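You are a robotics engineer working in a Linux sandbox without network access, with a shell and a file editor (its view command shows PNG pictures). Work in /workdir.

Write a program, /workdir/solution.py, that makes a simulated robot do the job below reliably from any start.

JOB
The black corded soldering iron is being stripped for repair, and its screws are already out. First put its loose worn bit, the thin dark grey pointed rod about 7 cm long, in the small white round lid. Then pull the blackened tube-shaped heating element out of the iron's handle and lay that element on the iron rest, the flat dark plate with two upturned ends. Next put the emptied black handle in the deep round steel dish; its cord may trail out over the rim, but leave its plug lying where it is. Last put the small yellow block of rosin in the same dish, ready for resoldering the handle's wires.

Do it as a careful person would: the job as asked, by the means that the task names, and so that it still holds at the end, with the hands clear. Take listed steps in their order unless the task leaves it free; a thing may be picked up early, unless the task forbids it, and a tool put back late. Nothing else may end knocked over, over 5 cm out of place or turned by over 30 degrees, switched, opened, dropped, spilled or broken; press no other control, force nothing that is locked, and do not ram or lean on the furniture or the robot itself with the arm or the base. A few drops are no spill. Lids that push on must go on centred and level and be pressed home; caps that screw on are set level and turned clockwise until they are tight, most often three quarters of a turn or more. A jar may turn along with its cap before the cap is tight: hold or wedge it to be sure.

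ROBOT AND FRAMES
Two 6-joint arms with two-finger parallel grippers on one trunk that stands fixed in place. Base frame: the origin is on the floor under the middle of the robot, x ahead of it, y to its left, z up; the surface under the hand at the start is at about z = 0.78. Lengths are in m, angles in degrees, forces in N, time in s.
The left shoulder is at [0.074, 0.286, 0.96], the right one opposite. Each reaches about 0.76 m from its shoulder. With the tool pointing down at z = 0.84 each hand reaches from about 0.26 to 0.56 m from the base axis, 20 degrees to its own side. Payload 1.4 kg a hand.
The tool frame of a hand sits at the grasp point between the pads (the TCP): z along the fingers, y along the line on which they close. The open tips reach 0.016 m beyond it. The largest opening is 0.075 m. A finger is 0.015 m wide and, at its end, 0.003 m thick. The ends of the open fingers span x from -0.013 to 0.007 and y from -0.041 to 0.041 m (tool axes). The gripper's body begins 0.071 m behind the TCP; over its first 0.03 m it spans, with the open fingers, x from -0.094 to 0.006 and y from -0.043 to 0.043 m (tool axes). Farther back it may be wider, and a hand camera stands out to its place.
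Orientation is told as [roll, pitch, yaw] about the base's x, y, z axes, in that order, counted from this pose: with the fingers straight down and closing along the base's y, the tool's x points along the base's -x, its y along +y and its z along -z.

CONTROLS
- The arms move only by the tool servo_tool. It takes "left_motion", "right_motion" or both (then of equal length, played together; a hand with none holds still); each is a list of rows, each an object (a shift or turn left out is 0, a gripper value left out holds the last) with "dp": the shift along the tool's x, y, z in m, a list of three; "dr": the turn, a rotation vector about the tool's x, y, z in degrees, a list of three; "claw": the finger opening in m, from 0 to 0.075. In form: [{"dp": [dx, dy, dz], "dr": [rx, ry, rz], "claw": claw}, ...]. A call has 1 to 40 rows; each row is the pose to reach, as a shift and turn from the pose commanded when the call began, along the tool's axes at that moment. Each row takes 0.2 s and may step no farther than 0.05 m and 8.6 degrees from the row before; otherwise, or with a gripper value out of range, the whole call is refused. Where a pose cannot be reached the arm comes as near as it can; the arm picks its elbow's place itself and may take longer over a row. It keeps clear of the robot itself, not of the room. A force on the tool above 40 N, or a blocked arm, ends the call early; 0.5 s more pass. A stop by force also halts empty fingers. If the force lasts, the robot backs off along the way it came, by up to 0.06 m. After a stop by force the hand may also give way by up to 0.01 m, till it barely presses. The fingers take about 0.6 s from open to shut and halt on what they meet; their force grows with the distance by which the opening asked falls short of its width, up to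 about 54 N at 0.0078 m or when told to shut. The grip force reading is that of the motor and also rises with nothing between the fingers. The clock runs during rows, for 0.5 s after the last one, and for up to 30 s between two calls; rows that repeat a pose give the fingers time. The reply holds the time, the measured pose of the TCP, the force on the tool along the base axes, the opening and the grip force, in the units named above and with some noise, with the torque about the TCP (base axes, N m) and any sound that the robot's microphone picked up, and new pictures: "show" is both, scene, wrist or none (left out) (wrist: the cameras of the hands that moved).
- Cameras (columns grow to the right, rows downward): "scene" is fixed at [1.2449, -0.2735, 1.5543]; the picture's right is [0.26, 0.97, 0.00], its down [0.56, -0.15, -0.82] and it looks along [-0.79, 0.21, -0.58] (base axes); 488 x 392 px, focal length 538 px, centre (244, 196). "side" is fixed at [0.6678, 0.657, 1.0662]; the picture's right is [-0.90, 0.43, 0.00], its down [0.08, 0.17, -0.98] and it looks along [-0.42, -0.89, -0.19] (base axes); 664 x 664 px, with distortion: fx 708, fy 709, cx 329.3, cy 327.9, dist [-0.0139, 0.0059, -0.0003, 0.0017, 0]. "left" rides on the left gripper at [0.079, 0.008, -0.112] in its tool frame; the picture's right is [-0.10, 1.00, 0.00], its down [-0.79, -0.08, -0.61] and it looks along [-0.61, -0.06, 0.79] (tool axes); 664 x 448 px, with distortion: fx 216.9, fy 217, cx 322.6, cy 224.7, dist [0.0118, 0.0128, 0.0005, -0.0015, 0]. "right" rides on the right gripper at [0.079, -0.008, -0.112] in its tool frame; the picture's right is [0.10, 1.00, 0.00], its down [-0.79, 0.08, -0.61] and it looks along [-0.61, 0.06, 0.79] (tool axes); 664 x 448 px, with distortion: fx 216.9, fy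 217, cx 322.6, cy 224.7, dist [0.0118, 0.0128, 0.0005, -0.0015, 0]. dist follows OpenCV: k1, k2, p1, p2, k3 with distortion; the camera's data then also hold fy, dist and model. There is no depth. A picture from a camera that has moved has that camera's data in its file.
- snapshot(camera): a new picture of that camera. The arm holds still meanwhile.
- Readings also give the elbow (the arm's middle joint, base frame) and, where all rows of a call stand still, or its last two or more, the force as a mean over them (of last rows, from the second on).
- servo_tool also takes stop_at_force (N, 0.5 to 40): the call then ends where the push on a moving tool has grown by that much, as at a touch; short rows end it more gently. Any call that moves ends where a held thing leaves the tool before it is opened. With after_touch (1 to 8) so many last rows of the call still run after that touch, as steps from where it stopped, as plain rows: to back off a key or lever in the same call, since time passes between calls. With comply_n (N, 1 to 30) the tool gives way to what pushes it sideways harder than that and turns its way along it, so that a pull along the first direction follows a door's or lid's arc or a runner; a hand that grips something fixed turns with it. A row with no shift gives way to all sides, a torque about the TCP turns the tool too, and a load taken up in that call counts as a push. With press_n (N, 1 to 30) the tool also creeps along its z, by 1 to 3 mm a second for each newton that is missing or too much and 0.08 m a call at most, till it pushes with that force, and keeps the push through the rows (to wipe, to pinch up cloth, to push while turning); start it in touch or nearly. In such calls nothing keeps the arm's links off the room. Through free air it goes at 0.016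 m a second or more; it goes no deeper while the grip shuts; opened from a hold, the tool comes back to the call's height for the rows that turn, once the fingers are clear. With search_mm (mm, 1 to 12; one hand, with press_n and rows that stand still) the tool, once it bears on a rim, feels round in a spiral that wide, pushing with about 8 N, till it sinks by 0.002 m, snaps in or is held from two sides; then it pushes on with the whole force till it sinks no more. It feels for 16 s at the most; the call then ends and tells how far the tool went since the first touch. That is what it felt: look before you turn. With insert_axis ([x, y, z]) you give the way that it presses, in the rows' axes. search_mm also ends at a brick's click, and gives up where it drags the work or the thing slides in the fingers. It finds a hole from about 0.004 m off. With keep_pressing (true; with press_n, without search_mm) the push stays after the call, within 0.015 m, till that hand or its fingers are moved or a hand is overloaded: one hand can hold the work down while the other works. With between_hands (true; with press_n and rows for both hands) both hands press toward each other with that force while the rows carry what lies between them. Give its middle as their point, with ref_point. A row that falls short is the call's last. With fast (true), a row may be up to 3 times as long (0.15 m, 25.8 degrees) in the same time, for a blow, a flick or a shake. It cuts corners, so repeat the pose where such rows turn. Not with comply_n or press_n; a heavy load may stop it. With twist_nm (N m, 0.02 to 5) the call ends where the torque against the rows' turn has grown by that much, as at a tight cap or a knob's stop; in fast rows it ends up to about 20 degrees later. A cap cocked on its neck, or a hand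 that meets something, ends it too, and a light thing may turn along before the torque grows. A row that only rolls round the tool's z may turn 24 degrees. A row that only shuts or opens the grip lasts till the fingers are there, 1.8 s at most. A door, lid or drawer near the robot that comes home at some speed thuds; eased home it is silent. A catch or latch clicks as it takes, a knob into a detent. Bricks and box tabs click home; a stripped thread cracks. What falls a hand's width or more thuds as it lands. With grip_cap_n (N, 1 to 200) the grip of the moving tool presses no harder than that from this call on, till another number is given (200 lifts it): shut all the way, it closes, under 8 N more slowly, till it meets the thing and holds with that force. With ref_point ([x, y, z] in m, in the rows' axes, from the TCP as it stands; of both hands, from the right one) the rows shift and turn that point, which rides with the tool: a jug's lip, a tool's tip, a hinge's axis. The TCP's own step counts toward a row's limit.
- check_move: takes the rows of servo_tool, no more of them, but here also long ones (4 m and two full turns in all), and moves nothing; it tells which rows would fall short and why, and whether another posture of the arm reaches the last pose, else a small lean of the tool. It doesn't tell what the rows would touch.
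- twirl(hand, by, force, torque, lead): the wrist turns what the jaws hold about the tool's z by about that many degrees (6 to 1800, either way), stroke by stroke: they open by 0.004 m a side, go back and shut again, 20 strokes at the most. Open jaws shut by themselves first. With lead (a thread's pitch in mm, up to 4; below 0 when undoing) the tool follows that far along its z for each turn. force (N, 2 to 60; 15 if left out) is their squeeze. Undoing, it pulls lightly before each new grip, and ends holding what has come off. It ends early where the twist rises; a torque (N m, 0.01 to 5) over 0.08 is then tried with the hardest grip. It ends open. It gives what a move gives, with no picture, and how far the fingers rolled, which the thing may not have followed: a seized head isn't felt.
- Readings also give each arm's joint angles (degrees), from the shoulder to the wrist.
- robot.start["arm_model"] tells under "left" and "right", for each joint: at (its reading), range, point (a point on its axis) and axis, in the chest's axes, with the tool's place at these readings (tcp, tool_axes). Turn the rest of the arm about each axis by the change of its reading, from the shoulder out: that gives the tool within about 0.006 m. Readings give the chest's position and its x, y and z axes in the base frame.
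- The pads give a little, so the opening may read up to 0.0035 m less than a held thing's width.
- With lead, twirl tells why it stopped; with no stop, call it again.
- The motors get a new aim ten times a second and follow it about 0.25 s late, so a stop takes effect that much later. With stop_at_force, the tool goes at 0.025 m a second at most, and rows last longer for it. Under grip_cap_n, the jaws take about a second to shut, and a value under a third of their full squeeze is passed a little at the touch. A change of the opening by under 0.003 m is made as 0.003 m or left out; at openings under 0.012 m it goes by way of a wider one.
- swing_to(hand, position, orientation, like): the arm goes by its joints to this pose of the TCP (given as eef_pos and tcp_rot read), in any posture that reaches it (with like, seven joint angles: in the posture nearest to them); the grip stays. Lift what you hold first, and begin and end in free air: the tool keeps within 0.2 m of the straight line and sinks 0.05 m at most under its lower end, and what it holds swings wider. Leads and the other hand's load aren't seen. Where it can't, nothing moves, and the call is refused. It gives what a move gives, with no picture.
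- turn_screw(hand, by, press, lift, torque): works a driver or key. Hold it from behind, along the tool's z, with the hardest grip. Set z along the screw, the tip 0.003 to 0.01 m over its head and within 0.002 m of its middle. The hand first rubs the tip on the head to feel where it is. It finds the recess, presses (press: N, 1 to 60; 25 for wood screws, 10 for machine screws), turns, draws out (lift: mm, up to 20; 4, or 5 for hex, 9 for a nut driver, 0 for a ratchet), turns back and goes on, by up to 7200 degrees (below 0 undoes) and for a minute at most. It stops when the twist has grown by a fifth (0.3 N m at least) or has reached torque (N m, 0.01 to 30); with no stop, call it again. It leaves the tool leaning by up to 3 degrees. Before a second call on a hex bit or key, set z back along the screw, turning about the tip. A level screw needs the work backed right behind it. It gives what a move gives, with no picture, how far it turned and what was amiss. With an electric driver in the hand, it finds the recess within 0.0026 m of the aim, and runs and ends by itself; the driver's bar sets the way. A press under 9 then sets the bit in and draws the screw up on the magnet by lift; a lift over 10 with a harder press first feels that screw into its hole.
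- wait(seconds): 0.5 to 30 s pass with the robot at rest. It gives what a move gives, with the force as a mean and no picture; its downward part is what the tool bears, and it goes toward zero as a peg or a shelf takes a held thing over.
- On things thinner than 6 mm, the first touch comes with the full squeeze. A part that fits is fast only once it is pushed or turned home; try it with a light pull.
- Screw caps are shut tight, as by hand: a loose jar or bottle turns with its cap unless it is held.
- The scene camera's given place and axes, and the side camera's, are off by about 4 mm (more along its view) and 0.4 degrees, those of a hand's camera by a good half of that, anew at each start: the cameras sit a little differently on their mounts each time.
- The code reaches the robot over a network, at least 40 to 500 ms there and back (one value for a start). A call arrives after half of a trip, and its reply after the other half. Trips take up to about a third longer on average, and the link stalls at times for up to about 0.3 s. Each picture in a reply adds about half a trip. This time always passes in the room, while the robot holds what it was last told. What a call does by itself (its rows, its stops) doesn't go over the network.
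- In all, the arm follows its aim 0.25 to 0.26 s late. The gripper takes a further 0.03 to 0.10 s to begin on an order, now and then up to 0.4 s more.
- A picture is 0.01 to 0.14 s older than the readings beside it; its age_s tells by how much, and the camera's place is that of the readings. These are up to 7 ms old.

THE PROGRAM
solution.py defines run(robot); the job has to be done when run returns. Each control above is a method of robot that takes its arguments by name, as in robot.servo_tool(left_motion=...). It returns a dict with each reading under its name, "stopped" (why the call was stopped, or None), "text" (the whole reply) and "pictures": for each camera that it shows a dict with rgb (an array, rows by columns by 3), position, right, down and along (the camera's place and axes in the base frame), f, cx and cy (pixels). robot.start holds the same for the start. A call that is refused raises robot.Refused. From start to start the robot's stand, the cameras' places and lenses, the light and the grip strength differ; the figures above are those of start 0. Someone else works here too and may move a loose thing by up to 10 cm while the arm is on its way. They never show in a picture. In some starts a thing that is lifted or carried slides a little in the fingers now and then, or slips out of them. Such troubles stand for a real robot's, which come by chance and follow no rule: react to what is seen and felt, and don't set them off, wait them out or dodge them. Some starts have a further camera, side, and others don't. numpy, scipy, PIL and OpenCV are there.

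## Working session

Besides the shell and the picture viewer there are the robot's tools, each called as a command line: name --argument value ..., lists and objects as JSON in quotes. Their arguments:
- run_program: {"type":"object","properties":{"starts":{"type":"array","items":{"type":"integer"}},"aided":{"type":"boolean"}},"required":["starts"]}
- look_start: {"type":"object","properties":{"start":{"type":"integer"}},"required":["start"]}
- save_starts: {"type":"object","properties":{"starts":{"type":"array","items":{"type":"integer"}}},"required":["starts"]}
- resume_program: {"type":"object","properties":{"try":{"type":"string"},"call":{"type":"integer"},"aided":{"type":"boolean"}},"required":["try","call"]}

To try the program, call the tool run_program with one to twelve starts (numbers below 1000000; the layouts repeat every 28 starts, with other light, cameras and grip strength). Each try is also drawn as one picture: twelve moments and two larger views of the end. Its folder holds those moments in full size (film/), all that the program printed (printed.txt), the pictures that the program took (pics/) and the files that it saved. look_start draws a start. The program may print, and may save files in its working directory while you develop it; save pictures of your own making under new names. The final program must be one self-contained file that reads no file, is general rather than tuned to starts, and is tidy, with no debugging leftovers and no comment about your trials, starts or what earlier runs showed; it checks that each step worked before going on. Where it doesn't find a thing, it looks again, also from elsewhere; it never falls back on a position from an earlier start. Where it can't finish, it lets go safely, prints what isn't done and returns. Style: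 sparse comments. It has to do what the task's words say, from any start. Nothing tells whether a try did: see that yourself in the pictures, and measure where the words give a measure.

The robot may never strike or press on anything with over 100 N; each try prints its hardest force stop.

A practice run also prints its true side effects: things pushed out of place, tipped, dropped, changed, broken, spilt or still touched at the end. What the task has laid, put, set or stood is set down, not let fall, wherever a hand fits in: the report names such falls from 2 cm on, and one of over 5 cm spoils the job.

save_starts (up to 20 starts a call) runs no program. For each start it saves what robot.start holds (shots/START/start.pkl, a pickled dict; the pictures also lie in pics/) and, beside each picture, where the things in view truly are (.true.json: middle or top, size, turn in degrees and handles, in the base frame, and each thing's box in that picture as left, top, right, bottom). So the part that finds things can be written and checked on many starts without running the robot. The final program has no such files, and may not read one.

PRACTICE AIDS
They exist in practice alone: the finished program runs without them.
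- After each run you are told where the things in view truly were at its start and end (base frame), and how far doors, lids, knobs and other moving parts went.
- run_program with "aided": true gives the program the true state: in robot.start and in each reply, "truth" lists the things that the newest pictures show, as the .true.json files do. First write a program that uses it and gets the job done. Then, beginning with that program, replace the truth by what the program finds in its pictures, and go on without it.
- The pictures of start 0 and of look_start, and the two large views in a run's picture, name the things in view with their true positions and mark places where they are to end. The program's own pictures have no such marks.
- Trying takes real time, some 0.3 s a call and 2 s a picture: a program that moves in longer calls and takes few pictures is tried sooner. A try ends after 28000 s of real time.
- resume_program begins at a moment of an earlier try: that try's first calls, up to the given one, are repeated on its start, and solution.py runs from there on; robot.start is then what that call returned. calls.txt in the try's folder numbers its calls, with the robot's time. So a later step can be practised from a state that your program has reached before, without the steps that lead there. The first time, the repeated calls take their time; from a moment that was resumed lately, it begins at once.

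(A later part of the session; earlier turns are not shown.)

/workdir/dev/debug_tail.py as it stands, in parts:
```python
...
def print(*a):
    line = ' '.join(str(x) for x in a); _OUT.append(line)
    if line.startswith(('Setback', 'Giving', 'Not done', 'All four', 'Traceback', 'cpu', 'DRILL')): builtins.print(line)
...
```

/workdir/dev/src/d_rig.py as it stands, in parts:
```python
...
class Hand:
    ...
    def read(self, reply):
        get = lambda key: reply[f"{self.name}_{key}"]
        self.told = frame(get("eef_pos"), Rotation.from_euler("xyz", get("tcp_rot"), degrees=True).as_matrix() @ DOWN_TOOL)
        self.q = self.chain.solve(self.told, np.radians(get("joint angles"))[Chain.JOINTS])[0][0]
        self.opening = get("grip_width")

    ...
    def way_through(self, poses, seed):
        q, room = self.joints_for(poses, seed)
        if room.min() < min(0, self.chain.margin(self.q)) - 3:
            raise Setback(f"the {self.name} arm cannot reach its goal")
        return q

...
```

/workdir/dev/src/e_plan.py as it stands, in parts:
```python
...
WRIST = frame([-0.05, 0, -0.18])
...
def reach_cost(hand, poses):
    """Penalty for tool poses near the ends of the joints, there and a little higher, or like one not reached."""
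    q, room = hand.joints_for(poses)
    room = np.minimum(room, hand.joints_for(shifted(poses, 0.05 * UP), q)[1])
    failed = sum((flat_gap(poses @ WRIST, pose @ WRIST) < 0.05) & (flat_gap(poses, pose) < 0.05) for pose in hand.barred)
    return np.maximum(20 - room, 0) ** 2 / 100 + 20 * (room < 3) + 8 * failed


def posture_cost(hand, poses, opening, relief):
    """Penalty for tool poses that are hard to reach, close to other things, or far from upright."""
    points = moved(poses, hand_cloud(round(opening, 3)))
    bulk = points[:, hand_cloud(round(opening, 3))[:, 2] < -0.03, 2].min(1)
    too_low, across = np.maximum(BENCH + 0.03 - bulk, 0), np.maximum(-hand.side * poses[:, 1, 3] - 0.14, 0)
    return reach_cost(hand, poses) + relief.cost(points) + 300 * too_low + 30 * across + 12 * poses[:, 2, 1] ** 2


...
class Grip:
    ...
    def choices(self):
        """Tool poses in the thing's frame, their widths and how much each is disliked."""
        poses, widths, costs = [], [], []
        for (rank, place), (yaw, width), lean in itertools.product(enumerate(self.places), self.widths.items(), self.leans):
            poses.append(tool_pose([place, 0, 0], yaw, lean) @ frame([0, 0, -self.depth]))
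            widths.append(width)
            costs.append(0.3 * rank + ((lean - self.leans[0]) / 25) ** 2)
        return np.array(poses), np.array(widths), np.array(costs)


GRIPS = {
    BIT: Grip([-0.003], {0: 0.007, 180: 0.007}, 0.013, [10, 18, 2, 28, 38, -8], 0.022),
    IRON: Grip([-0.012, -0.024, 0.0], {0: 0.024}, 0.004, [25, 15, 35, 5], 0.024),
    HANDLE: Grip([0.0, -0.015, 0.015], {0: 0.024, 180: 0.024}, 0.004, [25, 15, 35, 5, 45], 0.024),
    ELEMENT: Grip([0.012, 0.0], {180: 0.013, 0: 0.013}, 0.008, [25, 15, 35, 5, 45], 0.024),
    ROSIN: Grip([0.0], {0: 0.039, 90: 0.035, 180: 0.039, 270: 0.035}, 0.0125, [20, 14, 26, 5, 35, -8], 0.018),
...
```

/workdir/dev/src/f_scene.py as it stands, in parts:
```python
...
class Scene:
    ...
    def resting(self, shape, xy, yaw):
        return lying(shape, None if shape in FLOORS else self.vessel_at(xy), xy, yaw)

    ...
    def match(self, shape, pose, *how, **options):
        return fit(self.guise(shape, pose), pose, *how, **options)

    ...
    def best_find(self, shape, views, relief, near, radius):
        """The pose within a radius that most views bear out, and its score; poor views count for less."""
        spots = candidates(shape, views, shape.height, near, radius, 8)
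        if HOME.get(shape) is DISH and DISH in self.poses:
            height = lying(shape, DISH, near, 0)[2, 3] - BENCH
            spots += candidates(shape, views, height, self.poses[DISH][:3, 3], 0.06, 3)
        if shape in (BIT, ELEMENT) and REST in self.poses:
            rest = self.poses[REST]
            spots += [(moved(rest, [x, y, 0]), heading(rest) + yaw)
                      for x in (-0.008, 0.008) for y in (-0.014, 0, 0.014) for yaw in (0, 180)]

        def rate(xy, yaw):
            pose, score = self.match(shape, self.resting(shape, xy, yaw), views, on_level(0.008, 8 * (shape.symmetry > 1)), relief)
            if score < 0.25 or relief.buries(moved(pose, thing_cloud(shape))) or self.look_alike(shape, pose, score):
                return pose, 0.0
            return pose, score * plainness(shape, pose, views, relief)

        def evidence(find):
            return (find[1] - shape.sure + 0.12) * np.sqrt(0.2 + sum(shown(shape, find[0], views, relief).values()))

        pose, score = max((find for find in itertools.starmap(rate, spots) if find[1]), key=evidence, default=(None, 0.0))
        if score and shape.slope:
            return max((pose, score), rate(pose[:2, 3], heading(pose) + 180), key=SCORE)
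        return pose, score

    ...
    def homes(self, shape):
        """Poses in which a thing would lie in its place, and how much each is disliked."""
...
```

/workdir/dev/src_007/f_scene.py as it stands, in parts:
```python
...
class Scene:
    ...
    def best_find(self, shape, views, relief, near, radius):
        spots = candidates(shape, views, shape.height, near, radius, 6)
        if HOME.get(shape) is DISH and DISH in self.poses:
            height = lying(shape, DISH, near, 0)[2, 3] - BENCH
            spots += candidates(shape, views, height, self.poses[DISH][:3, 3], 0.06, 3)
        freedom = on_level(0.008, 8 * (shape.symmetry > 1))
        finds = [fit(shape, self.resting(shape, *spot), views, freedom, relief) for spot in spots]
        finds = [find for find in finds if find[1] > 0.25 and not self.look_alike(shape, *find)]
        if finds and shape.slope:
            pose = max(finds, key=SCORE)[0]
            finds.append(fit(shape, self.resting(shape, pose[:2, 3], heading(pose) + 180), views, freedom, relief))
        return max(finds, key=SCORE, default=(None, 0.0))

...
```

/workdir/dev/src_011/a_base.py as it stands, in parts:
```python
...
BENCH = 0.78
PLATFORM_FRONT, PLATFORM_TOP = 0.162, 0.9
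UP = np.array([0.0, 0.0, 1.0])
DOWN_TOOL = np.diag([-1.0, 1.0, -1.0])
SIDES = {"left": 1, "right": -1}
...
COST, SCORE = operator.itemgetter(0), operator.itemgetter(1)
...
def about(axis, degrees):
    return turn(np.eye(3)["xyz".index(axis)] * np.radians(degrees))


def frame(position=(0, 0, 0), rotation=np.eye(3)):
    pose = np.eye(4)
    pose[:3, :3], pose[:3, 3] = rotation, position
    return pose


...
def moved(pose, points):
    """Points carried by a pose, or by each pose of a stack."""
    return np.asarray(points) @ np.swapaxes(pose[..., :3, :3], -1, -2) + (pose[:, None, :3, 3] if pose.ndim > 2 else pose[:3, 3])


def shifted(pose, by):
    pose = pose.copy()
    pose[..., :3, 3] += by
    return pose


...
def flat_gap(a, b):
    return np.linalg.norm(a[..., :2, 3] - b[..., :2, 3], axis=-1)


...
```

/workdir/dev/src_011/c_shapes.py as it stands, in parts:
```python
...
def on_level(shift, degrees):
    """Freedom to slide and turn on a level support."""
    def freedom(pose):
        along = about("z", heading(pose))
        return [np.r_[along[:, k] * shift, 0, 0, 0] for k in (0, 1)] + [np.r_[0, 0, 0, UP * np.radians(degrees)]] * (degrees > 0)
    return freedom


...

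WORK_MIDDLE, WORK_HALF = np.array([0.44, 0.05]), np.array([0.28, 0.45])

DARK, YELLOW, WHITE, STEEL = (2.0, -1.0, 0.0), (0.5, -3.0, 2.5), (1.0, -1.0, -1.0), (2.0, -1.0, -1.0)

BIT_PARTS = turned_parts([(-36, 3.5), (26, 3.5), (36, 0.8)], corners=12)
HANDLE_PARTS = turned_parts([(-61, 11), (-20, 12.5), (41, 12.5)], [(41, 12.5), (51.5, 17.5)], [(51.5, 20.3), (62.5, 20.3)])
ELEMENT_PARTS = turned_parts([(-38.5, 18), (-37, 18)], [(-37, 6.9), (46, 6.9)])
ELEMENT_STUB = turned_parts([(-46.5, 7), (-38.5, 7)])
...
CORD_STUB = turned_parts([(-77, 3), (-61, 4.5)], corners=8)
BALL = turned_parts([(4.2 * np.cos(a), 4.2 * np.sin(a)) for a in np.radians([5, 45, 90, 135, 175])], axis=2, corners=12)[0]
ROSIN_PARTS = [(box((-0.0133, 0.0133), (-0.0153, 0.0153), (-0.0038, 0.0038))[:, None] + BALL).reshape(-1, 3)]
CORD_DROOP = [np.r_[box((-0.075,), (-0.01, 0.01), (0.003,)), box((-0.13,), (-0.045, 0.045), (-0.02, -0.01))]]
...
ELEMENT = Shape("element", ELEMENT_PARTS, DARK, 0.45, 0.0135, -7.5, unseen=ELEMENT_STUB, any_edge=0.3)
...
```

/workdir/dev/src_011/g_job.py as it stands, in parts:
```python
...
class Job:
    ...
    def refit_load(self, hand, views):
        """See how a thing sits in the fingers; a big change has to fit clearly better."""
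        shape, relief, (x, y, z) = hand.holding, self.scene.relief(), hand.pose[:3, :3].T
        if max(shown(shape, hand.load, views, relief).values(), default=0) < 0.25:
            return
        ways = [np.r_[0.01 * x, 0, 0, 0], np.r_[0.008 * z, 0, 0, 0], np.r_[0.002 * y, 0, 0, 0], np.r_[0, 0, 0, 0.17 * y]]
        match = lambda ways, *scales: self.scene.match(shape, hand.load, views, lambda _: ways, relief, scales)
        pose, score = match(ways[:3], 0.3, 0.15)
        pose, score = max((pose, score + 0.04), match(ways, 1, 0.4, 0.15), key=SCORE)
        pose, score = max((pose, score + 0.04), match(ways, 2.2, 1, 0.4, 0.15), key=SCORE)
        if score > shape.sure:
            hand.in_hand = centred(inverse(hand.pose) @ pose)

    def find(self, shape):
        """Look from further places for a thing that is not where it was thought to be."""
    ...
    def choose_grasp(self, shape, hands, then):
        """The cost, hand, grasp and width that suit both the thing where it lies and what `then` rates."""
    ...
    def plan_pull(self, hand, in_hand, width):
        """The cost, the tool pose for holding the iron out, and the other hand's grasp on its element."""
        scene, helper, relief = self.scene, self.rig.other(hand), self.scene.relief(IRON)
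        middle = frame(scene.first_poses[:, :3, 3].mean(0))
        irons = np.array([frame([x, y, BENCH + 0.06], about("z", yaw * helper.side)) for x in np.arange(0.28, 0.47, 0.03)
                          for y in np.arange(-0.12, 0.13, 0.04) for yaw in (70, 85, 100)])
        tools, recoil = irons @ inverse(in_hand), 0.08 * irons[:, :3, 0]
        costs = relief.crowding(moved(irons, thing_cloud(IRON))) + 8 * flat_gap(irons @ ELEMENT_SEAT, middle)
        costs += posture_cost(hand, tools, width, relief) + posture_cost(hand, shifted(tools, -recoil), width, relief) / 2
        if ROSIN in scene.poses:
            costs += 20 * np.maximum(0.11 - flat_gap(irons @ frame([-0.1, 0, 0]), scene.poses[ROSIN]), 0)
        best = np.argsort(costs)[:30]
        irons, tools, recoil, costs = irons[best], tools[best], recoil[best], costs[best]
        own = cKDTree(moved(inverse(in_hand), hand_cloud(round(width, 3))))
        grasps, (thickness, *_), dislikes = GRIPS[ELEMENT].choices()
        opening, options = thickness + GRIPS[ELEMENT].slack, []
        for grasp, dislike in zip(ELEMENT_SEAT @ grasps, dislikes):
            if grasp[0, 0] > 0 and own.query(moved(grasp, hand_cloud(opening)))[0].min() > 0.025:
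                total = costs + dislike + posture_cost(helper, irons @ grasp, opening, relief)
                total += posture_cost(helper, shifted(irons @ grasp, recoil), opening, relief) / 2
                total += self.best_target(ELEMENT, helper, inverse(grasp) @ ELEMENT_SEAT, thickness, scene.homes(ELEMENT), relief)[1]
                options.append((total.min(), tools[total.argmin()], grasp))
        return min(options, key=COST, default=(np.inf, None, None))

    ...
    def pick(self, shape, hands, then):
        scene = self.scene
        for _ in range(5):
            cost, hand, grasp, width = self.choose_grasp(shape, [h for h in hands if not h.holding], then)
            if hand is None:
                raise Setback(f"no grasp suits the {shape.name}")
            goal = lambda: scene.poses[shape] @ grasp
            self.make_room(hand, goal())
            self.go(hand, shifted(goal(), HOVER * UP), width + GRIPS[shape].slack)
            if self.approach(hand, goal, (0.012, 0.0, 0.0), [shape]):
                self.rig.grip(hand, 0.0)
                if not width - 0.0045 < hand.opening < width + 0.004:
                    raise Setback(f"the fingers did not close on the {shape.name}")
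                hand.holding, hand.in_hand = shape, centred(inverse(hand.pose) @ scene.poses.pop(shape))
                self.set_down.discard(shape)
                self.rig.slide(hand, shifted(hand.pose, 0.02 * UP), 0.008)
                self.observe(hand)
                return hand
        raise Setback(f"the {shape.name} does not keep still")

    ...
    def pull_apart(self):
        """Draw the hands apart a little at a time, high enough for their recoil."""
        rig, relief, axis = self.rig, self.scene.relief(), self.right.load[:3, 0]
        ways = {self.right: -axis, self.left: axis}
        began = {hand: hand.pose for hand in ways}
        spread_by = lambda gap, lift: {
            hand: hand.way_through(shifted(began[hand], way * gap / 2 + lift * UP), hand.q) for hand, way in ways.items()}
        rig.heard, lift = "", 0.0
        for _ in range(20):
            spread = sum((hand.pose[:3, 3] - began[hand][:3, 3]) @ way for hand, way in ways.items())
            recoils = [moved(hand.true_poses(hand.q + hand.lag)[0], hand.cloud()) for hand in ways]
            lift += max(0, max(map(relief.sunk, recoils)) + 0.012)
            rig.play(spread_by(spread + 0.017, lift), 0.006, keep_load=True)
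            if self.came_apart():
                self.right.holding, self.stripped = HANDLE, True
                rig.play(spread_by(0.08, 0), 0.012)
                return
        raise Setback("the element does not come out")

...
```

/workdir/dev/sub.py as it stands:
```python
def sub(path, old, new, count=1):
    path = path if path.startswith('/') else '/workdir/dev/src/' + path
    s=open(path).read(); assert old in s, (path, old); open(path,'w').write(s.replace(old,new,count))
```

```bash
cd /workdir; python3 - <<'EOF'
exec(open('dev/sub.py').read())
sub('a_base.py','''    return np.asarray(points) @ np.swapaxes(pose[..., :3, :3], -1, -2) + (pose[:, None, :3, 3] if pose.ndim > 2 else pose[:3, 3])
''','''    origin = pose[:, None, :3, 3] if pose.ndim > 2 else pose[:3, 3]
    return np.asarray(points) @ np.swapaxes(pose[..., :3, :3], -1, -2) + origin
''')
sub('c_shapes.py','''        return [np.r_[along[:, k] * shift, 0, 0, 0] for k in (0, 1)] + [np.r_[0, 0, 0, UP * np.radians(degrees)]] * (degrees > 0)
''','''        return ([np.r_[along[:, k] * shift, 0, 0, 0] for k in (0, 1)]
                + [np.r_[0, 0, 0, UP * np.radians(degrees)]] * (degrees > 0))
''')
sub('c_shapes.py','''[(41, 12.5), (51.5, 17.5)], [(51.5, 20.3), (62.5, 20.3)])''','''[(41, 12.5), (51.5, 17.5)],
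                            [(51.5, 20.3), (62.5, 20.3)])''')
sub('c_shapes.py','''np.radians([5, 45, 90, 135, 175])], axis=2, corners=12)[0]''','''np.radians([5, 45, 90, 135, 175])],
                    axis=2, corners=12)[0]''')
sub('c_shapes.py','''
WORK_MIDDLE, WORK_HALF = np.array([0.44, 0.05]), np.array([0.28, 0.45])

''','''
''')
sub('a_base.py','''UP = np.array([0.0, 0.0, 1.0])
''','''WORK_MIDDLE, WORK_HALF = np.array([0.44, 0.05]), np.array([0.28, 0.45])
UP = np.array([0.0, 0.0, 1.0])
''')
sub('d_rig.py','''        self.told = frame(get("eef_pos"), Rotation.from_euler("xyz", get("tcp_rot"), degrees=True).as_matrix() @ DOWN_TOOL)
''','''        rotation = Rotation.from_euler("xyz", get("tcp_rot"), degrees=True).as_matrix()
        self.told = frame(get("eef_pos"), rotation @ DOWN_TOOL)
''')
sub('e_plan.py','''    failed = sum((flat_gap(poses @ WRIST, pose @ WRIST) < 0.05) & (flat_gap(poses, pose) < 0.05) for pose in hand.barred)
''','''    failed = sum(np.maximum(flat_gap(poses, pose), flat_gap(poses @ WRIST, pose @ WRIST)) < 0.05
                 for pose in hand.barred)
''')
sub('e_plan.py','''        for (rank, place), (yaw, width), lean in itertools.product(enumerate(self.places), self.widths.items(), self.leans):
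''','''        ways = itertools.product(enumerate(self.places), self.widths.items(), self.leans)
        for (rank, place), (yaw, width), lean in ways:
''')
sub('f_scene.py','''            pose, score = self.match(shape, self.resting(shape, xy, yaw), views, on_level(0.008, 8 * (shape.symmetry > 1)), relief)
''','''            freedom = on_level(0.008, 8 * (shape.symmetry > 1))
            pose, score = self.match(shape, self.resting(shape, xy, yaw), views, freedom, relief)
''')
sub('f_scene.py','''        pose, score = max((find for find in itertools.starmap(rate, spots) if find[1]), key=evidence, default=(None, 0.0))
''','''        pose, score = max(filter(SCORE, itertools.starmap(rate, spots)), key=evidence, default=(None, 0.0))
''')
sub('g_job.py','''        ways = [np.r_[0.01 * x, 0, 0, 0], np.r_[0.008 * z, 0, 0, 0], np.r_[0.002 * y, 0, 0, 0], np.r_[0, 0, 0, 0.17 * y]]
''','''        ways = [np.r_[shift, 0, 0, 0] for shift in (0.01 * x, 0.008 * z, 0.002 * y)] + [np.r_[0, 0, 0, 0.17 * y]]
''')
sub('g_job.py','''        irons = np.array([frame([x, y, BENCH + 0.06], about("z", yaw * helper.side)) for x in np.arange(0.28, 0.47, 0.03)
                          for y in np.arange(-0.12, 0.13, 0.04) for yaw in (70, 85, 100)])
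''','''        places = itertools.product(np.arange(0.28, 0.47, 0.03), np.arange(-0.12, 0.13, 0.04), (70, 85, 100))
        irons = np.array([frame([x, y, BENCH + 0.06], about("z", yaw * helper.side)) for x, y, yaw in places])
''')
sub('g_job.py','''        costs += posture_cost(hand, tools, width, relief) + posture_cost(hand, shifted(tools, -recoil), width, relief) / 2
''','''        costs += posture_cost(hand, tools, width, relief)
        costs += posture_cost(hand, shifted(tools, -recoil), width, relief) / 2
''')
sub('g_job.py','''        opening, options = thickness + GRIPS[ELEMENT].slack, []
''','''        opening, homes, options = thickness + GRIPS[ELEMENT].slack, scene.homes(ELEMENT), []
''')
sub('g_job.py','''thickness, scene.homes(ELEMENT), relief)[1]''','''thickness, homes, relief)[1]''')
sub('g_job.py','''        spread_by = lambda gap, lift: {
            hand: hand.way_through(shifted(began[hand], way * gap / 2 + lift * UP), hand.q) for hand, way in ways.items()}
        rig.heard, lift = "", 0.0
''','''
        def spread_by(gap, lift):
            return {hand: hand.way_through(shifted(began[hand], way * gap / 2 + lift * UP), hand.q)
                    for hand, way in ways.items()}

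        rig.heard, lift = "", 0.0
''')
sub('g_job.py','''            cost, hand, grasp, width = self.choose_grasp(shape, [h for h in hands if not h.holding], then)
''','''            _, hand, grasp, width = self.choose_grasp(shape, [h for h in hands if not h.holding], then)
''')
EOF
python3 dev/build.py final; awk 'length>120' solution.py; python3 -c "import solution; print('ok')"; rm -rf __pycache__; cp solution.py dev/final_v1.py
```

```text
1606 lines
ok
```

run_program --starts '[101,202,303,404,505,606,707,808,909,1010,1111,1212]'

```text
start 101: the program ran to its end; ended at 336 s after 186 calls; force stops 0; side effects: none; picture: runs/014_start101/film.png
truly, at the start (base frame, m): old soldering bit middle [0.346, 0.0, 0.783], turned -90.0 degrees; cloudy tub lid middle [0.54, 0.12, 0.785], turned -90.0 degrees; soldering iron middle [0.375, -0.091, 0.796], turned 58.0 degrees; steel parts dish middle [0.58, -0.06, 0.801], turned -90.0 degrees; block of rosin middle [0.3, -0.18, 0.788], turned -90.0 degrees; iron heating element middle [0.461, -0.144, 0.803], turned 58.0 degrees; soldering iron rest middle [0.43, 0.22, 0.8], turned -90.0 degrees; soldering iron cord middle [0.468, -0.249, 0.773]; new pointed soldering bit middle [0.586, 0.3, 0.783], turned -90.0 degrees; fan capacitor middle [0.676, 0.121, 0.849], turned -90.0 degrees
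truly, at the end (base frame, m): old soldering bit middle [0.541, 0.121, 0.787], turned -90.0 degrees; cloudy tub lid middle [0.54, 0.121, 0.785], turned -90.0 degrees; soldering iron middle [0.578, -0.065, 0.819], turned 113.0 degrees; steel parts dish middle [0.58, -0.06, 0.801], turned -90.0 degrees; block of rosin middle [0.568, -0.029, 0.802], turned -66.0 degrees; iron heating element middle [0.432, 0.219, 0.796], turned -90.0 degrees; soldering iron rest middle [0.43, 0.22, 0.8], turned -90.0 degrees; soldering iron cord middle [0.515, -0.273, 0.779]; spare heating element middle [0.578, 0.359, 0.793], turned 60.0 degrees; new pointed soldering bit middle [0.586, 0.3, 0.783], turned -90.0 degrees; stick of solder middle [0.59, 0.42, 0.782], turned -84.0 degrees; spare fuse carrier middle [0.683, 0.31, 0.787], turned -80.0 degrees; tin of nuts middle [0.535, 0.65, 0.8], turned -90.0 degrees
truly, parts that move: amplifier treble knob turns from -135 (shut) to 135 (open) degrees: -0 at the start, -0 to -0 on the way, -0 at the end; amplifier bass knob turns from -135 (shut) to 135 (open) degrees: -0 at the start, -0 to -0 on the way, -0 at the end
All four steps are done.

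start 202: the program ran to its end; ended at 404 s after 227 calls; force stops 0; side effects: none; picture: runs/014_start202/film.png
truly, at the start (base frame, m): old soldering bit middle [0.346, 0.1, 0.783], turned -90.0 degrees; cloudy tub lid middle [0.54, 0.22, 0.785], turned -90.0 degrees; soldering iron middle [0.375, 0.009, 0.796], turned 58.0 degrees; steel parts dish middle [0.58, 0.04, 0.801], turned -90.0 degrees; block of rosin middle [0.3, -0.08, 0.788], turned -90.0 degrees; iron heating element middle [0.461, -0.044, 0.803], turned 58.0 degrees; soldering iron rest middle [0.43, 0.32, 0.8], turned -90.0 degrees; soldering iron cord middle [0.468, -0.149, 0.773]; fan capacitor middle [0.676, 0.221, 0.849], turned -90.0 degrees; new pointed soldering bit middle [0.586, 0.4, 0.783], turned -90.0 degrees; mains transformer middle [0.67, 0.227, 0.81], turned -79.0 degrees
truly, at the end (base frame, m): old soldering bit middle [0.54, 0.22, 0.787], turned -90.0 degrees; cloudy tub lid middle [0.54, 0.22, 0.785], turned -90.0 degrees; soldering iron middle [0.578, 0.037, 0.819], turned 116.0 degrees; steel parts dish middle [0.58, 0.04, 0.801], turned -90.0 degrees; block of rosin middle [0.469, 0.129, 0.788], turned -66.0 degrees; iron heating element middle [0.433, 0.323, 0.796], turned -88.0 degrees; soldering iron rest middle [0.43, 0.32, 0.8], turned -90.0 degrees; soldering iron cord middle [0.515, -0.173, 0.779]; new pointed soldering bit middle [0.586, 0.4, 0.783], turned -90.0 degrees; spare heating element middle [0.578, 0.459, 0.793], turned 60.0 degrees; stick of solder middle [0.59, 0.52, 0.782], turned -84.0 degrees; fan capacitor middle [0.676, 0.221, 0.849], turned -90.0 degrees; mains transformer middle [0.67, 0.227, 0.81], turned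 -79.0 degrees; spare fuse carrier middle [0.683, 0.41, 0.787], turned -80.0 degrees
truly, parts that move: amplifier treble knob turns from -135 (shut) to 135 (open) degrees: -0 at the start, -0 to -0 on the way, -0 at the end; amplifier bass knob turns from -135 (shut) to 135 (open) degrees: -0 at the start, -0 to -0 on the way, -0 at the end; test board main switch turns from -8 (shut) to 8 (open) degrees: -8 at the start, -8 to -8 on the way, -8 at the end
Setback: the left arm cannot reach its goal.
Setback: the left arm cannot reach its goal.
Setback: the left arm cannot reach its goal.
Setback: the left arm cannot reach its goal.
Setback: the left arm cannot reach its goal.
Setback: the left arm cannot reach its goal.
Setback: the left arm cannot reach its goal.
Not done: the rosin is not in the dish.

start 303: the program ran to its end; ended at 288 s after 191 calls; force stops 0; side effects: none; picture: runs/014_start303/film.png
truly, at the start (base frame, m): old soldering bit middle [0.346, 0.05, 0.783], turned -90.0 degrees; cloudy tub lid middle [0.54, 0.17, 0.785], turned -90.0 degrees; soldering iron middle [0.375, -0.041, 0.796], turned 58.0 degrees; steel parts dish middle [0.58, -0.01, 0.801], turned -90.0 degrees; block of rosin middle [0.3, -0.13, 0.788], turned -90.0 degrees; iron heating element middle [0.461, -0.094, 0.803], turned 58.0 degrees; soldering iron rest middle [0.43, 0.27, 0.8], turned -90.0 degrees; soldering iron cord middle [0.468, -0.199, 0.773]; fan capacitor middle [0.676, 0.171, 0.849], turned -90.0 degrees; new pointed soldering bit middle [0.586, 0.35, 0.783], turned -90.0 degrees; mains transformer middle [0.67, 0.177, 0.81], turned -79.0 degrees; spare heating element middle [0.578, 0.409, 0.793], turned 60.0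 degrees
truly, at the end (base frame, m): old soldering bit middle [0.54, 0.17, 0.787], turned -90.0 degrees; cloudy tub lid middle [0.539, 0.17, 0.785], turned -90.0 degrees; soldering iron middle [0.58, -0.018, 0.819], turned 109.0 degrees; steel parts dish middle [0.58, -0.01, 0.801], turned -90.0 degrees; block of rosin middle [0.565, 0.018, 0.802], turned -61.0 degrees; iron heating element middle [0.432, 0.271, 0.796], turned -89.0 degrees; soldering iron rest middle [0.43, 0.27, 0.8], turned -90.0 degrees; soldering iron cord middle [0.512, -0.22, 0.779]; spare heating element middle [0.578, 0.409, 0.793], turned 60.0 degrees; new pointed soldering bit middle [0.586, 0.35, 0.783], turned -90.0 degrees; stick of solder middle [0.59, 0.47, 0.782], turned -84.0 degrees; fan capacitor middle [0.676, 0.171, 0.849], turned -90.0 degrees; spare fuse carrier middle [0.683, 0.36, 0.787], turned -80.0 degrees; mains transformer middle [0.67, 0.177, 0.81], turned -79.0 degrees
truly, parts that move: amplifier treble knob turns from -135 (shut) to 135 (open) degrees: -0 at the start, -0 to -0 on the way, -0 at the end; amplifier bass knob turns from -135 (shut) to 135 (open) degrees: -0 at the start, -0 to -0 on the way, -0 at the end; test board main switch turns from -8 (shut) to 8 (open) degrees: -8 at the start, -8 to -8 on the way, -8 at the end
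All four steps are done.

start 404: the program ran to its end; ended at 386 s after 208 calls; force stops 0; side effects: none; picture: runs/014_start404/film.png
truly, at the start (base frame, m): old soldering bit middle [0.296, 0.0, 0.783], turned -90.0 degrees; cloudy tub lid middle [0.49, 0.12, 0.785], turned -90.0 degrees; soldering iron middle [0.325, -0.091, 0.796], turned 58.0 degrees; steel parts dish middle [0.53, -0.06, 0.801], turned -90.0 degrees; block of rosin middle [0.25, -0.18, 0.788], turned -90.0 degrees; iron heating element middle [0.411, -0.144, 0.803], turned 58.0 degrees; soldering iron cord middle [0.418, -0.249, 0.773]; soldering iron rest middle [0.38, 0.22, 0.8], turned -90.0 degrees; fan capacitor middle [0.626, 0.121, 0.849], turned -90.0 degrees; mains transformer middle [0.62, 0.127, 0.81], turned -79.0 degrees; new pointed soldering bit middle [0.536, 0.3, 0.783], turned -90.0 degrees; spare heating element middle [0.528, 0.359, 0.793], turned 60.0 degrees
truly, at the end (base frame, m): old soldering bit middle [0.49, 0.12, 0.787], turned -15.0 degrees; cloudy tub lid middle [0.491, 0.12, 0.785], turned -90.0 degrees; soldering iron middle [0.529, -0.066, 0.819], turned 119.0 degrees; steel parts dish middle [0.53, -0.06, 0.801], turned -90.0 degrees; block of rosin middle [0.518, -0.031, 0.802], turned -66.0 degrees; iron heating element middle [0.382, 0.22, 0.796], turned -89.0 degrees; soldering iron rest middle [0.38, 0.22, 0.8], turned -90.0 degrees; soldering iron cord middle [0.46, -0.273, 0.779]; spare heating element middle [0.528, 0.359, 0.793], turned 60.0 degrees; new pointed soldering bit middle [0.536, 0.3, 0.783], turned -90.0 degrees; stick of solder middle [0.54, 0.42, 0.782], turned -84.0 degrees; spare fuse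 carrier middle [0.633, 0.31, 0.787], turned -80.0 degrees; fan capacitor middle [0.626, 0.121, 0.849], turned -90.0 degrees; mains transformer middle [0.62, 0.127, 0.81], turned -79.0 degrees; tin of nuts middle [0.485, 0.65, 0.8], turned -90.0 degrees; amplifier bass knob middle [0.69, 0.319, 0.826], turned to -0.0 degrees (shut -135.0, open 135.0)
truly, parts that move: amplifier treble knob turns from -135 (shut) to 135 (open) degrees: -0 at the start, -0 to -0 on the way, -0 at the end; amplifier bass knob turns from -135 (shut) to 135 (open) degrees: -0 at the start, -0 to -0 on the way, -0 at the end; test board main switch turns from -8 (shut) to 8 (open) degrees: -8 at the start, -8 to -8 on the way, -8 at the end
All four steps are done.

start 505: the program ran to its end; ended at 373 s after 201 calls; force stops 0; side effects: none; picture: runs/014_start505/film.png
truly, at the start (base frame, m): old soldering bit middle [0.346, 0.0, 0.783], turned -90.0 degrees; cloudy tub lid middle [0.54, 0.12, 0.785], turned -90.0 degrees; soldering iron middle [0.375, -0.091, 0.796], turned 58.0 degrees; steel parts dish middle [0.58, -0.06, 0.801], turned -90.0 degrees; block of rosin middle [0.3, -0.18, 0.788], turned -90.0 degrees; iron heating element middle [0.461, -0.144, 0.803], turned 58.0 degrees; soldering iron cord middle [0.468, -0.249, 0.773]; soldering iron rest middle [0.43, 0.22, 0.8], turned -90.0 degrees; fan capacitor middle [0.676, 0.121, 0.849], turned -90.0 degrees; new pointed soldering bit middle [0.586, 0.3, 0.783], turned -90.0 degrees
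truly, at the end (base frame, m): old soldering bit middle [0.539, 0.121, 0.787], turned -90.0 degrees; cloudy tub lid middle [0.54, 0.12, 0.785], turned -90.0 degrees; soldering iron middle [0.579, -0.067, 0.819], turned 115.0 degrees; steel parts dish middle [0.58, -0.06, 0.801], turned -90.0 degrees; block of rosin middle [0.567, -0.027, 0.802], turned -67.0 degrees; iron heating element middle [0.434, 0.221, 0.796], turned -89.0 degrees; soldering iron rest middle [0.43, 0.22, 0.8], turned -90.0 degrees; soldering iron cord middle [0.515, -0.274, 0.779]; spare heating element middle [0.578, 0.359, 0.793], turned 60.0 degrees; new pointed soldering bit middle [0.586, 0.3, 0.783], turned -90.0 degrees; stick of solder middle [0.59, 0.42, 0.782], turned -84.0 degrees; spare fuse carrier middle [0.683, 0.31, 0.787], turned -80.0 degrees; tin of nuts middle [0.535, 0.65, 0.8], turned -90.0 degrees
truly, parts that move: amplifier treble knob turns from -135 (shut) to 135 (open) degrees: -0 at the start, -0 to -0 on the way, -0 at the end; amplifier bass knob turns from -135 (shut) to 135 (open) degrees: -0 at the start, -0 to -0 on the way, -0 at the end
All four steps are done.

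start 606: the program ran to its end; ended at 325 s after 198 calls; force stops 0; side effects: none; picture: runs/014_start606/film.png
truly, at the start (base frame, m): old soldering bit middle [0.346, 0.1, 0.783], turned -90.0 degrees; cloudy tub lid middle [0.54, 0.22, 0.785], turned -90.0 degrees; soldering iron middle [0.375, 0.009, 0.796], turned 58.0 degrees; steel parts dish middle [0.58, 0.04, 0.801], turned -90.0 degrees; block of rosin middle [0.3, -0.08, 0.788], turned -90.0 degrees; iron heating element middle [0.461, -0.044, 0.803], turned 58.0 degrees; soldering iron rest middle [0.43, 0.32, 0.8], turned -90.0 degrees; soldering iron cord middle [0.468, -0.149, 0.773]; fan capacitor middle [0.676, 0.221, 0.849], turned -90.0 degrees; mains transformer middle [0.67, 0.227, 0.81], turned -79.0 degrees; new pointed soldering bit middle [0.586, 0.4, 0.783], turned -90.0 degrees
truly, at the end (base frame, m): old soldering bit middle [0.539, 0.22, 0.787], turned -90.0 degrees; cloudy tub lid middle [0.538, 0.22, 0.785], turned -90.0 degrees; soldering iron middle [0.578, 0.036, 0.819], turned 115.0 degrees; steel parts dish middle [0.58, 0.039, 0.801], turned -89.0 degrees; block of rosin middle [0.56, 0.072, 0.802], turned -60.0 degrees; iron heating element middle [0.436, 0.321, 0.796], turned -91.0 degrees; soldering iron rest middle [0.43, 0.32, 0.8], turned -90.0 degrees; soldering iron cord middle [0.516, -0.174, 0.779]; new pointed soldering bit middle [0.586, 0.4, 0.783], turned -90.0 degrees; spare heating element middle [0.578, 0.459, 0.793], turned 60.0 degrees; stick of solder middle [0.59, 0.52, 0.782], turned -84.0 degrees; fan capacitor middle [0.676, 0.221, 0.849], turned -90.0 degrees; mains transformer middle [0.67, 0.227, 0.81],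 turned -79.0 degrees; spare fuse carrier middle [0.683, 0.41, 0.787], turned -80.0 degrees
truly, parts that move: amplifier treble knob turns from -135 (shut) to 135 (open) degrees: -0 at the start, -0 to -0 on the way, -0 at the end; amplifier bass knob turns from -135 (shut) to 135 (open) degrees: -0 at the start, -0 to -0 on the way, -0 at the end; test board main switch turns from -8 (shut) to 8 (open) degrees: -8 at the start, -8 to -8 on the way, -8 at the end
All four steps are done.

start 707: the program ran to its end; ended at 263 s after 190 calls; force stops 0; side effects: none; picture: runs/014_start707/film.png
truly, at the start (base frame, m): old soldering bit middle [0.346, 0.05, 0.783], turned -90.0 degrees; cloudy tub lid middle [0.54, 0.17, 0.785], turned -90.0 degrees; soldering iron middle [0.375, -0.041, 0.796], turned 58.0 degrees; steel parts dish middle [0.58, -0.01, 0.801], turned -90.0 degrees; block of rosin middle [0.3, -0.13, 0.788], turned -90.0 degrees; iron heating element middle [0.461, -0.094, 0.803], turned 58.0 degrees; soldering iron cord middle [0.468, -0.199, 0.773]; soldering iron rest middle [0.43, 0.27, 0.8], turned -90.0 degrees
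truly, at the end (base frame, m): old soldering bit middle [0.54, 0.17, 0.787], turned -90.0 degrees; cloudy tub lid middle [0.54, 0.17, 0.785], turned -90.0 degrees; soldering iron middle [0.58, -0.019, 0.819], turned 108.0 degrees; steel parts dish middle [0.58, -0.01, 0.801], turned -90.0 degrees; block of rosin middle [0.565, 0.019, 0.802], turned -60.0 degrees; iron heating element middle [0.434, 0.273, 0.796], turned -87.0 degrees; soldering iron rest middle [0.43, 0.27, 0.8], turned -90.0 degrees; soldering iron cord middle [0.513, -0.221, 0.779]; spare heating element middle [0.578, 0.409, 0.793], turned 60.0 degrees; new pointed soldering bit middle [0.586, 0.35, 0.783], turned -90.0 degrees; stick of solder middle [0.59, 0.47, 0.782], turned -84.0 degrees; fan capacitor middle [0.676, 0.171, 0.849], turned -90.0 degrees; spare fuse carrier middle [0.683, 0.36, 0.787], turned -80.0 degrees; mains transformer middle [0.67, 0.177, 0.81], turned -79.0 degrees
truly, parts that move: amplifier treble knob turns from -135 (shut) to 135 (open) degrees: -0 at the start, -0 to -0 on the way, -0 at the end; amplifier bass knob turns from -135 (shut) to 135 (open) degrees: -0 at the start, -0 to -0 on the way, -0 at the end; test board main switch turns from -8 (shut) to 8 (open) degrees: -8 at the start, -8 to -8 on the way, -8 at the end
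All four steps are done.

start 808: the program ran to its end; ended at 219 s after 158 calls; force stops 0; side effects: none; picture: runs/014_start808/film.png
truly, at the start (base frame, m): old soldering bit middle [0.296, 0.0, 0.783], turned -90.0 degrees; cloudy tub lid middle [0.49, 0.12, 0.785], turned -90.0 degrees; soldering iron middle [0.325, -0.091, 0.796], turned 58.0 degrees; steel parts dish middle [0.53, -0.06, 0.801], turned -90.0 degrees; block of rosin middle [0.25, -0.18, 0.788], turned -90.0 degrees; iron heating element middle [0.411, -0.144, 0.803], turned 58.0 degrees; soldering iron cord middle [0.418, -0.249, 0.773]; soldering iron rest middle [0.38, 0.22, 0.8], turned -90.0 degrees; fan capacitor middle [0.626, 0.121, 0.849], turned -90.0 degrees; new pointed soldering bit middle [0.536, 0.3, 0.783], turned -90.0 degrees; mains transformer middle [0.62, 0.127, 0.81], turned -79.0 degrees; spare heating element middle [0.528, 0.359, 0.793], turned 60.0 degrees
truly, at the end (base frame, m): old soldering bit middle [0.49, 0.12, 0.787], turned -60.0 degrees; cloudy tub lid middle [0.49, 0.12, 0.785], turned -90.0 degrees; soldering iron middle [0.53, -0.067, 0.819], turned 118.0 degrees; steel parts dish middle [0.53, -0.06, 0.801], turned -90.0 degrees; block of rosin middle [0.248, -0.182, 0.788], turned -90.0 degrees; fan capacitor middle [0.626, 0.121, 0.849], turned -90.0 degrees; mains transformer middle [0.62, 0.127, 0.81], turned -79.0 degrees; stiff test lead middle [0.735, 0.037, 0.935]; iron heating element middle [0.382, 0.221, 0.796], turned -90.0 degrees; stiff test lead middle [0.744, 0.044, 0.921]; old toothbrush middle [0.685, -0.221, 0.787], turned -68.0 degrees; soldering iron rest middle [0.38, 0.22, 0.8], turned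 -90.0 degrees; soldering iron cord middle [0.459, -0.272, 0.779]; steel block with two bores middle [0.787, -0.093, 0.839], turned -90.0 degrees; spare heating element middle [0.528, 0.359, 0.793], turned 60.0 degrees; new pointed soldering bit middle [0.536, 0.3, 0.783], turned -90.0 degrees
truly, parts that move: amplifier treble knob turns from -135 (shut) to 135 (open) degrees: -0 at the start, -0 to -0 on the way, -0 at the end; amplifier bass knob turns from -135 (shut) to 135 (open) degrees: -0 at the start, -0 to -0 on the way, -0 at the end
Setback: the right arm cannot reach its goal.
Setback: the right arm cannot reach its goal.
Setback: the right arm cannot reach its goal.
Setback: the right arm cannot reach its goal.
Setback: the right arm cannot reach its goal.
Setback: the right arm cannot reach its goal.
Setback: the right arm cannot reach its goal.
Setback: the right arm cannot reach its goal.
Setback: the right arm cannot reach its goal.
Setback: the right arm cannot reach its goal.
Not done: the handle is not in the dish; the rosin is not in the dish.

start 909: the program ran to its end; ended at 316 s after 228 calls; force stops 0; side effects: none; picture: runs/014_start909/film.png
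truly, at the start (base frame, m): old soldering bit middle [0.346, 0.0, 0.783], turned -90.0 degrees; cloudy tub lid middle [0.54, 0.12, 0.785], turned -90.0 degrees; soldering iron middle [0.375, -0.091, 0.796], turned 58.0 degrees; steel parts dish middle [0.58, -0.06, 0.801], turned -90.0 degrees; block of rosin middle [0.3, -0.18, 0.788], turned -90.0 degrees; iron heating element middle [0.461, -0.144, 0.803], turned 58.0 degrees; soldering iron cord middle [0.468, -0.249, 0.773]; soldering iron rest middle [0.43, 0.22, 0.8], turned -90.0 degrees
truly, at the end (base frame, m): old soldering bit middle [0.538, 0.121, 0.787], turned -89.0 degrees; cloudy tub lid middle [0.538, 0.12, 0.785], turned -90.0 degrees; soldering iron middle [0.578, -0.067, 0.819], turned 109.0 degrees; steel parts dish middle [0.579, -0.059, 0.801], turned -93.0 degrees; block of rosin middle [0.562, -0.027, 0.802], turned -62.0 degrees; fan capacitor middle [0.676, 0.121, 0.849], turned -90.0 degrees; mains transformer middle [0.67, 0.127, 0.81], turned -79.0 degrees; soldering iron cord middle [0.512, -0.27, 0.779]; stiff test lead middle [0.785, 0.037, 0.935]; old toothbrush middle [0.735, -0.221, 0.787], turned -68.0 degrees; stiff test lead middle [0.794, 0.044, 0.921]; iron heating element middle [0.433, 0.221, 0.796], turned -89.0 degrees; soldering iron rest middle [0.43, 0.22, 0.8], turned -90.0 degrees; steel block with two bores middle [0.837, -0.093, 0.839], turned -90.0 degrees; fuse carrier middle [0.814, 0.086, 0.939], turned -90.0 degrees; new pointed soldering bit middle [0.586, 0.3, 0.783], turned -90.0 degrees
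truly, parts that move: amplifier treble knob turns from -135 (shut) to 135 (open) degrees: -0 at the start, -0 to -0 on the way, -0 at the end; amplifier bass knob turns from -135 (shut) to 135 (open) degrees: -0 at the start, -0 to -0 on the way, -0 at the end
Setback: the iron slipped out of the right hand.
Setback: the left arm cannot reach its goal.
Setback: the left arm cannot reach its goal.
Setback: the left arm cannot reach its goal.
Setback: the left arm cannot reach its goal.
Setback: the left arm cannot reach its goal.
Setback: the left arm cannot reach its goal.
Setback: the left arm cannot reach its goal.
Setback: the left arm cannot reach its goal.
Setback: the left arm cannot reach its goal.
Setback: the left arm cannot reach its goal.
Not done: the rosin is not in the dish.

start 1010: the program ran to its end; ended at 272 s after 194 calls; force stops 0; side effects: none; picture: runs/014_start1010/film.png
truly, at the start (base frame, m): old soldering bit middle [0.346, 0.1, 0.783], turned -90.0 degrees; cloudy tub lid middle [0.54, 0.22, 0.785], turned -90.0 degrees; soldering iron middle [0.375, 0.009, 0.796], turned 58.0 degrees; steel parts dish middle [0.58, 0.04, 0.801], turned -90.0 degrees; block of rosin middle [0.3, -0.08, 0.788], turned -90.0 degrees; iron heating element middle [0.461, -0.044, 0.803], turned 58.0 degrees; soldering iron rest middle [0.43, 0.32, 0.8], turned -90.0 degrees; soldering iron cord middle [0.468, -0.149, 0.773]; fan capacitor middle [0.676, 0.221, 0.849], turned -90.0 degrees; new pointed soldering bit middle [0.586, 0.4, 0.783], turned -90.0 degrees; mains transformer middle [0.67, 0.227, 0.81], turned -79.0 degrees
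truly, at the end (base frame, m): old soldering bit middle [0.54, 0.22, 0.787], turned -90.0 degrees; cloudy tub lid middle [0.539, 0.22, 0.785], turned -90.0 degrees; soldering iron middle [0.579, 0.035, 0.819], turned 115.0 degrees; steel parts dish middle [0.58, 0.04, 0.801], turned -90.0 degrees; block of rosin middle [0.568, 0.073, 0.802], turned -66.0 degrees; iron heating element middle [0.432, 0.321, 0.796], turned -90.0 degrees; soldering iron rest middle [0.43, 0.32, 0.8], turned -90.0 degrees; soldering iron cord middle [0.514, -0.173, 0.779]; new pointed soldering bit middle [0.586, 0.4, 0.783], turned -90.0 degrees; spare heating element middle [0.578, 0.459, 0.793], turned 60.0 degrees; stick of solder middle [0.59, 0.52, 0.782], turned -84.0 degrees; fan capacitor middle [0.676, 0.221, 0.849], turned -90.0 degrees; mains transformer middle [0.67, 0.227, 0.81], turned -79.0 degrees; spare fuse carrier middle [0.683, 0.41, 0.787], turned -80.0 degrees
truly, parts that move: amplifier treble knob turns from -135 (shut) to 135 (open) degrees: -0 at the start, -0 to -0 on the way, -0 at the end; amplifier bass knob turns from -135 (shut) to 135 (open) degrees: -0 at the start, -0 to -0 on the way, -0 at the end
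All four steps are done.

start 1111: the program ran to its end; ended at 270 s after 196 calls; force stops 0; side effects: none; picture: runs/014_start1111/film.png
truly, at the start (base frame, m): old soldering bit middle [0.346, 0.05, 0.783], turned -90.0 degrees; cloudy tub lid middle [0.54, 0.17, 0.785], turned -90.0 degrees; soldering iron middle [0.375, -0.041, 0.796], turned 58.0 degrees; steel parts dish middle [0.58, -0.01, 0.801], turned -90.0 degrees; block of rosin middle [0.3, -0.13, 0.788], turned -90.0 degrees; iron heating element middle [0.461, -0.094, 0.803], turned 58.0 degrees; soldering iron rest middle [0.43, 0.27, 0.8], turned -90.0 degrees; soldering iron cord middle [0.468, -0.199, 0.773]; fan capacitor middle [0.676, 0.171, 0.849], turned -90.0 degrees; new pointed soldering bit middle [0.586, 0.35, 0.783], turned -90.0 degrees; mains transformer middle [0.67, 0.177, 0.81], turned -79.0 degrees; spare heating element middle [0.578, 0.409, 0.793], turned 60.0 degrees
truly, at the end (base frame, m): old soldering bit middle [0.539, 0.17, 0.787], turned -90.0 degrees; cloudy tub lid middle [0.54, 0.17, 0.785], turned -90.0 degrees; soldering iron middle [0.579, -0.019, 0.819], turned 106.0 degrees; steel parts dish middle [0.58, -0.01, 0.801], turned -90.0 degrees; block of rosin middle [0.566, 0.021, 0.802], turned -66.0 degrees; iron heating element middle [0.434, 0.273, 0.796], turned -89.0 degrees; soldering iron rest middle [0.43, 0.27, 0.8], turned -90.0 degrees; soldering iron cord middle [0.512, -0.219, 0.779]; spare heating element middle [0.578, 0.409, 0.793], turned 60.0 degrees; new pointed soldering bit middle [0.586, 0.35, 0.783], turned -90.0 degrees; stick of solder middle [0.59, 0.47, 0.782], turned -84.0 degrees; fan capacitor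 middle [0.676, 0.171, 0.849], turned -90.0 degrees; spare fuse carrier middle [0.683, 0.36, 0.787], turned -80.0 degrees; mains transformer middle [0.67, 0.177, 0.81], turned -79.0 degrees
truly, parts that move: amplifier treble knob turns from -135 (shut) to 135 (open) degrees: -0 at the start, -0 to -0 on the way, -0 at the end; amplifier bass knob turns from -135 (shut) to 135 (open) degrees: -0 at the start, -0 to -0 on the way, -0 at the end; test board main switch turns from -8 (shut) to 8 (open) degrees: -8 at the start, -8 to -8 on the way, -8 at the end
All four steps are done.

start 1212: the program ran to its end; ended at 269 s after 188 calls; force stops 0; side effects: none; picture: runs/014_start1212/film.png
truly, at the start (base frame, m): old soldering bit middle [0.296, 0.0, 0.783], turned -90.0 degrees; cloudy tub lid middle [0.49, 0.12, 0.785], turned -90.0 degrees; soldering iron middle [0.325, -0.091, 0.796], turned 58.0 degrees; steel parts dish middle [0.53, -0.06, 0.801], turned -90.0 degrees; block of rosin middle [0.25, -0.18, 0.788], turned -90.0 degrees; iron heating element middle [0.411, -0.144, 0.803], turned 58.0 degrees; soldering iron cord middle [0.418, -0.249, 0.773]; soldering iron rest middle [0.38, 0.22, 0.8], turned -90.0 degrees; fan capacitor middle [0.626, 0.121, 0.849], turned -90.0 degrees; mains transformer middle [0.62, 0.127, 0.81], turned -79.0 degrees; new pointed soldering bit middle [0.536, 0.3, 0.783], turned -90.0 degrees
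truly, at the end (base frame, m): old soldering bit middle [0.489, 0.12, 0.787], turned -75.0 degrees; cloudy tub lid middle [0.49, 0.122, 0.785], turned -90.0 degrees; soldering iron middle [0.528, -0.065, 0.819], turned 120.0 degrees; steel parts dish middle [0.53, -0.06, 0.801], turned -90.0 degrees; block of rosin middle [0.515, -0.033, 0.802], turned -60.0 degrees; iron heating element middle [0.383, 0.221, 0.796], turned -89.0 degrees; soldering iron rest middle [0.38, 0.22, 0.8], turned -90.0 degrees; soldering iron cord middle [0.46, -0.273, 0.779]; spare heating element middle [0.528, 0.359, 0.793], turned 60.0 degrees; new pointed soldering bit middle [0.536, 0.3, 0.783], turned -90.0 degrees; stick of solder middle [0.54, 0.42, 0.782], turned -84.0 degrees; spare fuse carrier middle [0.633, 0.31, 0.787], turned -80.0 degrees; fan capacitor middle [0.626, 0.121, 0.849], turned -90.0 degrees; mains transformer middle [0.62, 0.127, 0.81], turned -79.0 degrees; amplifier bass knob middle [0.69, 0.319, 0.826], turned to -0.0 degrees (shut -135.0, open 135.0); amplifier treble knob middle [0.69, 0.263, 0.826], turned to -0.0 degrees (shut -135.0, open 135.0)
truly, parts that move: amplifier treble knob turns from -135 (shut) to 135 (open) degrees: -0 at the start, -0 to -0 on the way, -0 at the end; amplifier bass knob turns from -135 (shut) to 135 (open) degrees: -0 at the start, -0 to -0 on the way, -0 at the end
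All four steps are done.
```

```bash
cd /workdir; for s in 202 808 909; do echo == $s; ls runs/014_start$s; tail -32 runs/014_start$s/calls.txt | cut -c1-200; done
```

```text
== 202
calls.txt
film
film.png
pics
printed.txt
solution.py
196 351.5 s snapshot
197 352.2 s snapshot
198 354.0 s servo_tool
199 355.3 s servo_tool
200 356.9 s snapshot
201 357.7 s snapshot
202 359.4 s servo_tool
203 360.8 s servo_tool
204 362.4 s snapshot
205 363.1 s snapshot
206 371.2 s servo_tool
207 372.6 s servo_tool
208 373.7 s snapshot
209 374.3 s snapshot
210 376.1 s servo_tool
211 377.4 s servo_tool
212 378.5 s snapshot
213 379.1 s snapshot
214 381.8 s servo_tool
215 383.0 s servo_tool
216 384.4 s servo_tool
217 385.8 s servo_tool
218 386.8 s snapshot
219 387.4 s snapshot
220 389.9 s servo_tool
221 391.0 s servo_tool
222 392.6 s servo_tool
223 395.4 s servo_tool
224 396.7 s servo_tool
225 397.8 s snapshot
226 398.4 s snapshot
227 404.2 s servo_tool
== 808
calls.txt
film
film.png
pics
printed.txt
solution.py
127 186.9 s servo_tool
128 187.6 s servo_tool
129 188.6 s servo_tool
130 189.1 s snapshot
131 189.2 s snapshot
132 193.0 s servo_tool
133 193.8 s servo_tool
134 194.6 s servo_tool
135 195.7 s servo_tool
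136 196.8 s servo_tool
137 197.6 s servo_tool
138 198.8 s servo_tool
139 199.6 s servo_tool
140 200.8 s servo_tool
141 201.8 s servo_tool
142 202.9 s servo_tool
143 203.9 s servo_tool
144 205.1 s servo_tool
145 205.9 s servo_tool
146 207.3 s servo_tool
147 208.4 s servo_tool
148 209.2 s servo_tool
149 210.0 s servo_tool
150 211.2 s servo_tool
151 212.0 s servo_tool
152 212.8 s servo_tool
153 214.0 s servo_tool
154 214.8 s servo_tool
155 216.0 s servo_tool
156 216.8 s servo_tool
157 217.7 s servo_tool
158 218.9 s servo_tool
== 909
calls.txt
film
film.png
pics
printed.txt
solution.py
197 286.1 s servo_tool
198 287.1 s servo_tool
199 287.7 s snapshot
200 287.8 s snapshot
201 289.8 s servo_tool
202 290.6 s servo_tool
203 291.6 s servo_tool
204 292.1 s snapshot
205 292.2 s snapshot
206 293.8 s servo_tool
207 294.6 s servo_tool
208 295.4 s servo_tool
209 296.4 s servo_tool
210 297.6 s servo_tool
211 298.4 s servo_tool
212 299.8 s servo_tool
213 300.6 s servo_tool
214 302.0 s servo_tool
215 302.8 s servo_tool
216 304.0 s servo_tool
217 304.8 s servo_tool
218 306.0 s servo_tool
219 306.8 s servo_tool
220 308.0 s servo_tool
221 308.8 s servo_tool
222 310.0 s servo_tool
223 310.8 s servo_tool
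224 312.0 s servo_tool
225 312.8 s servo_tool
226 314.0 s servo_tool
227 314.8 s servo_tool
228 316.0 s servo_tool
```

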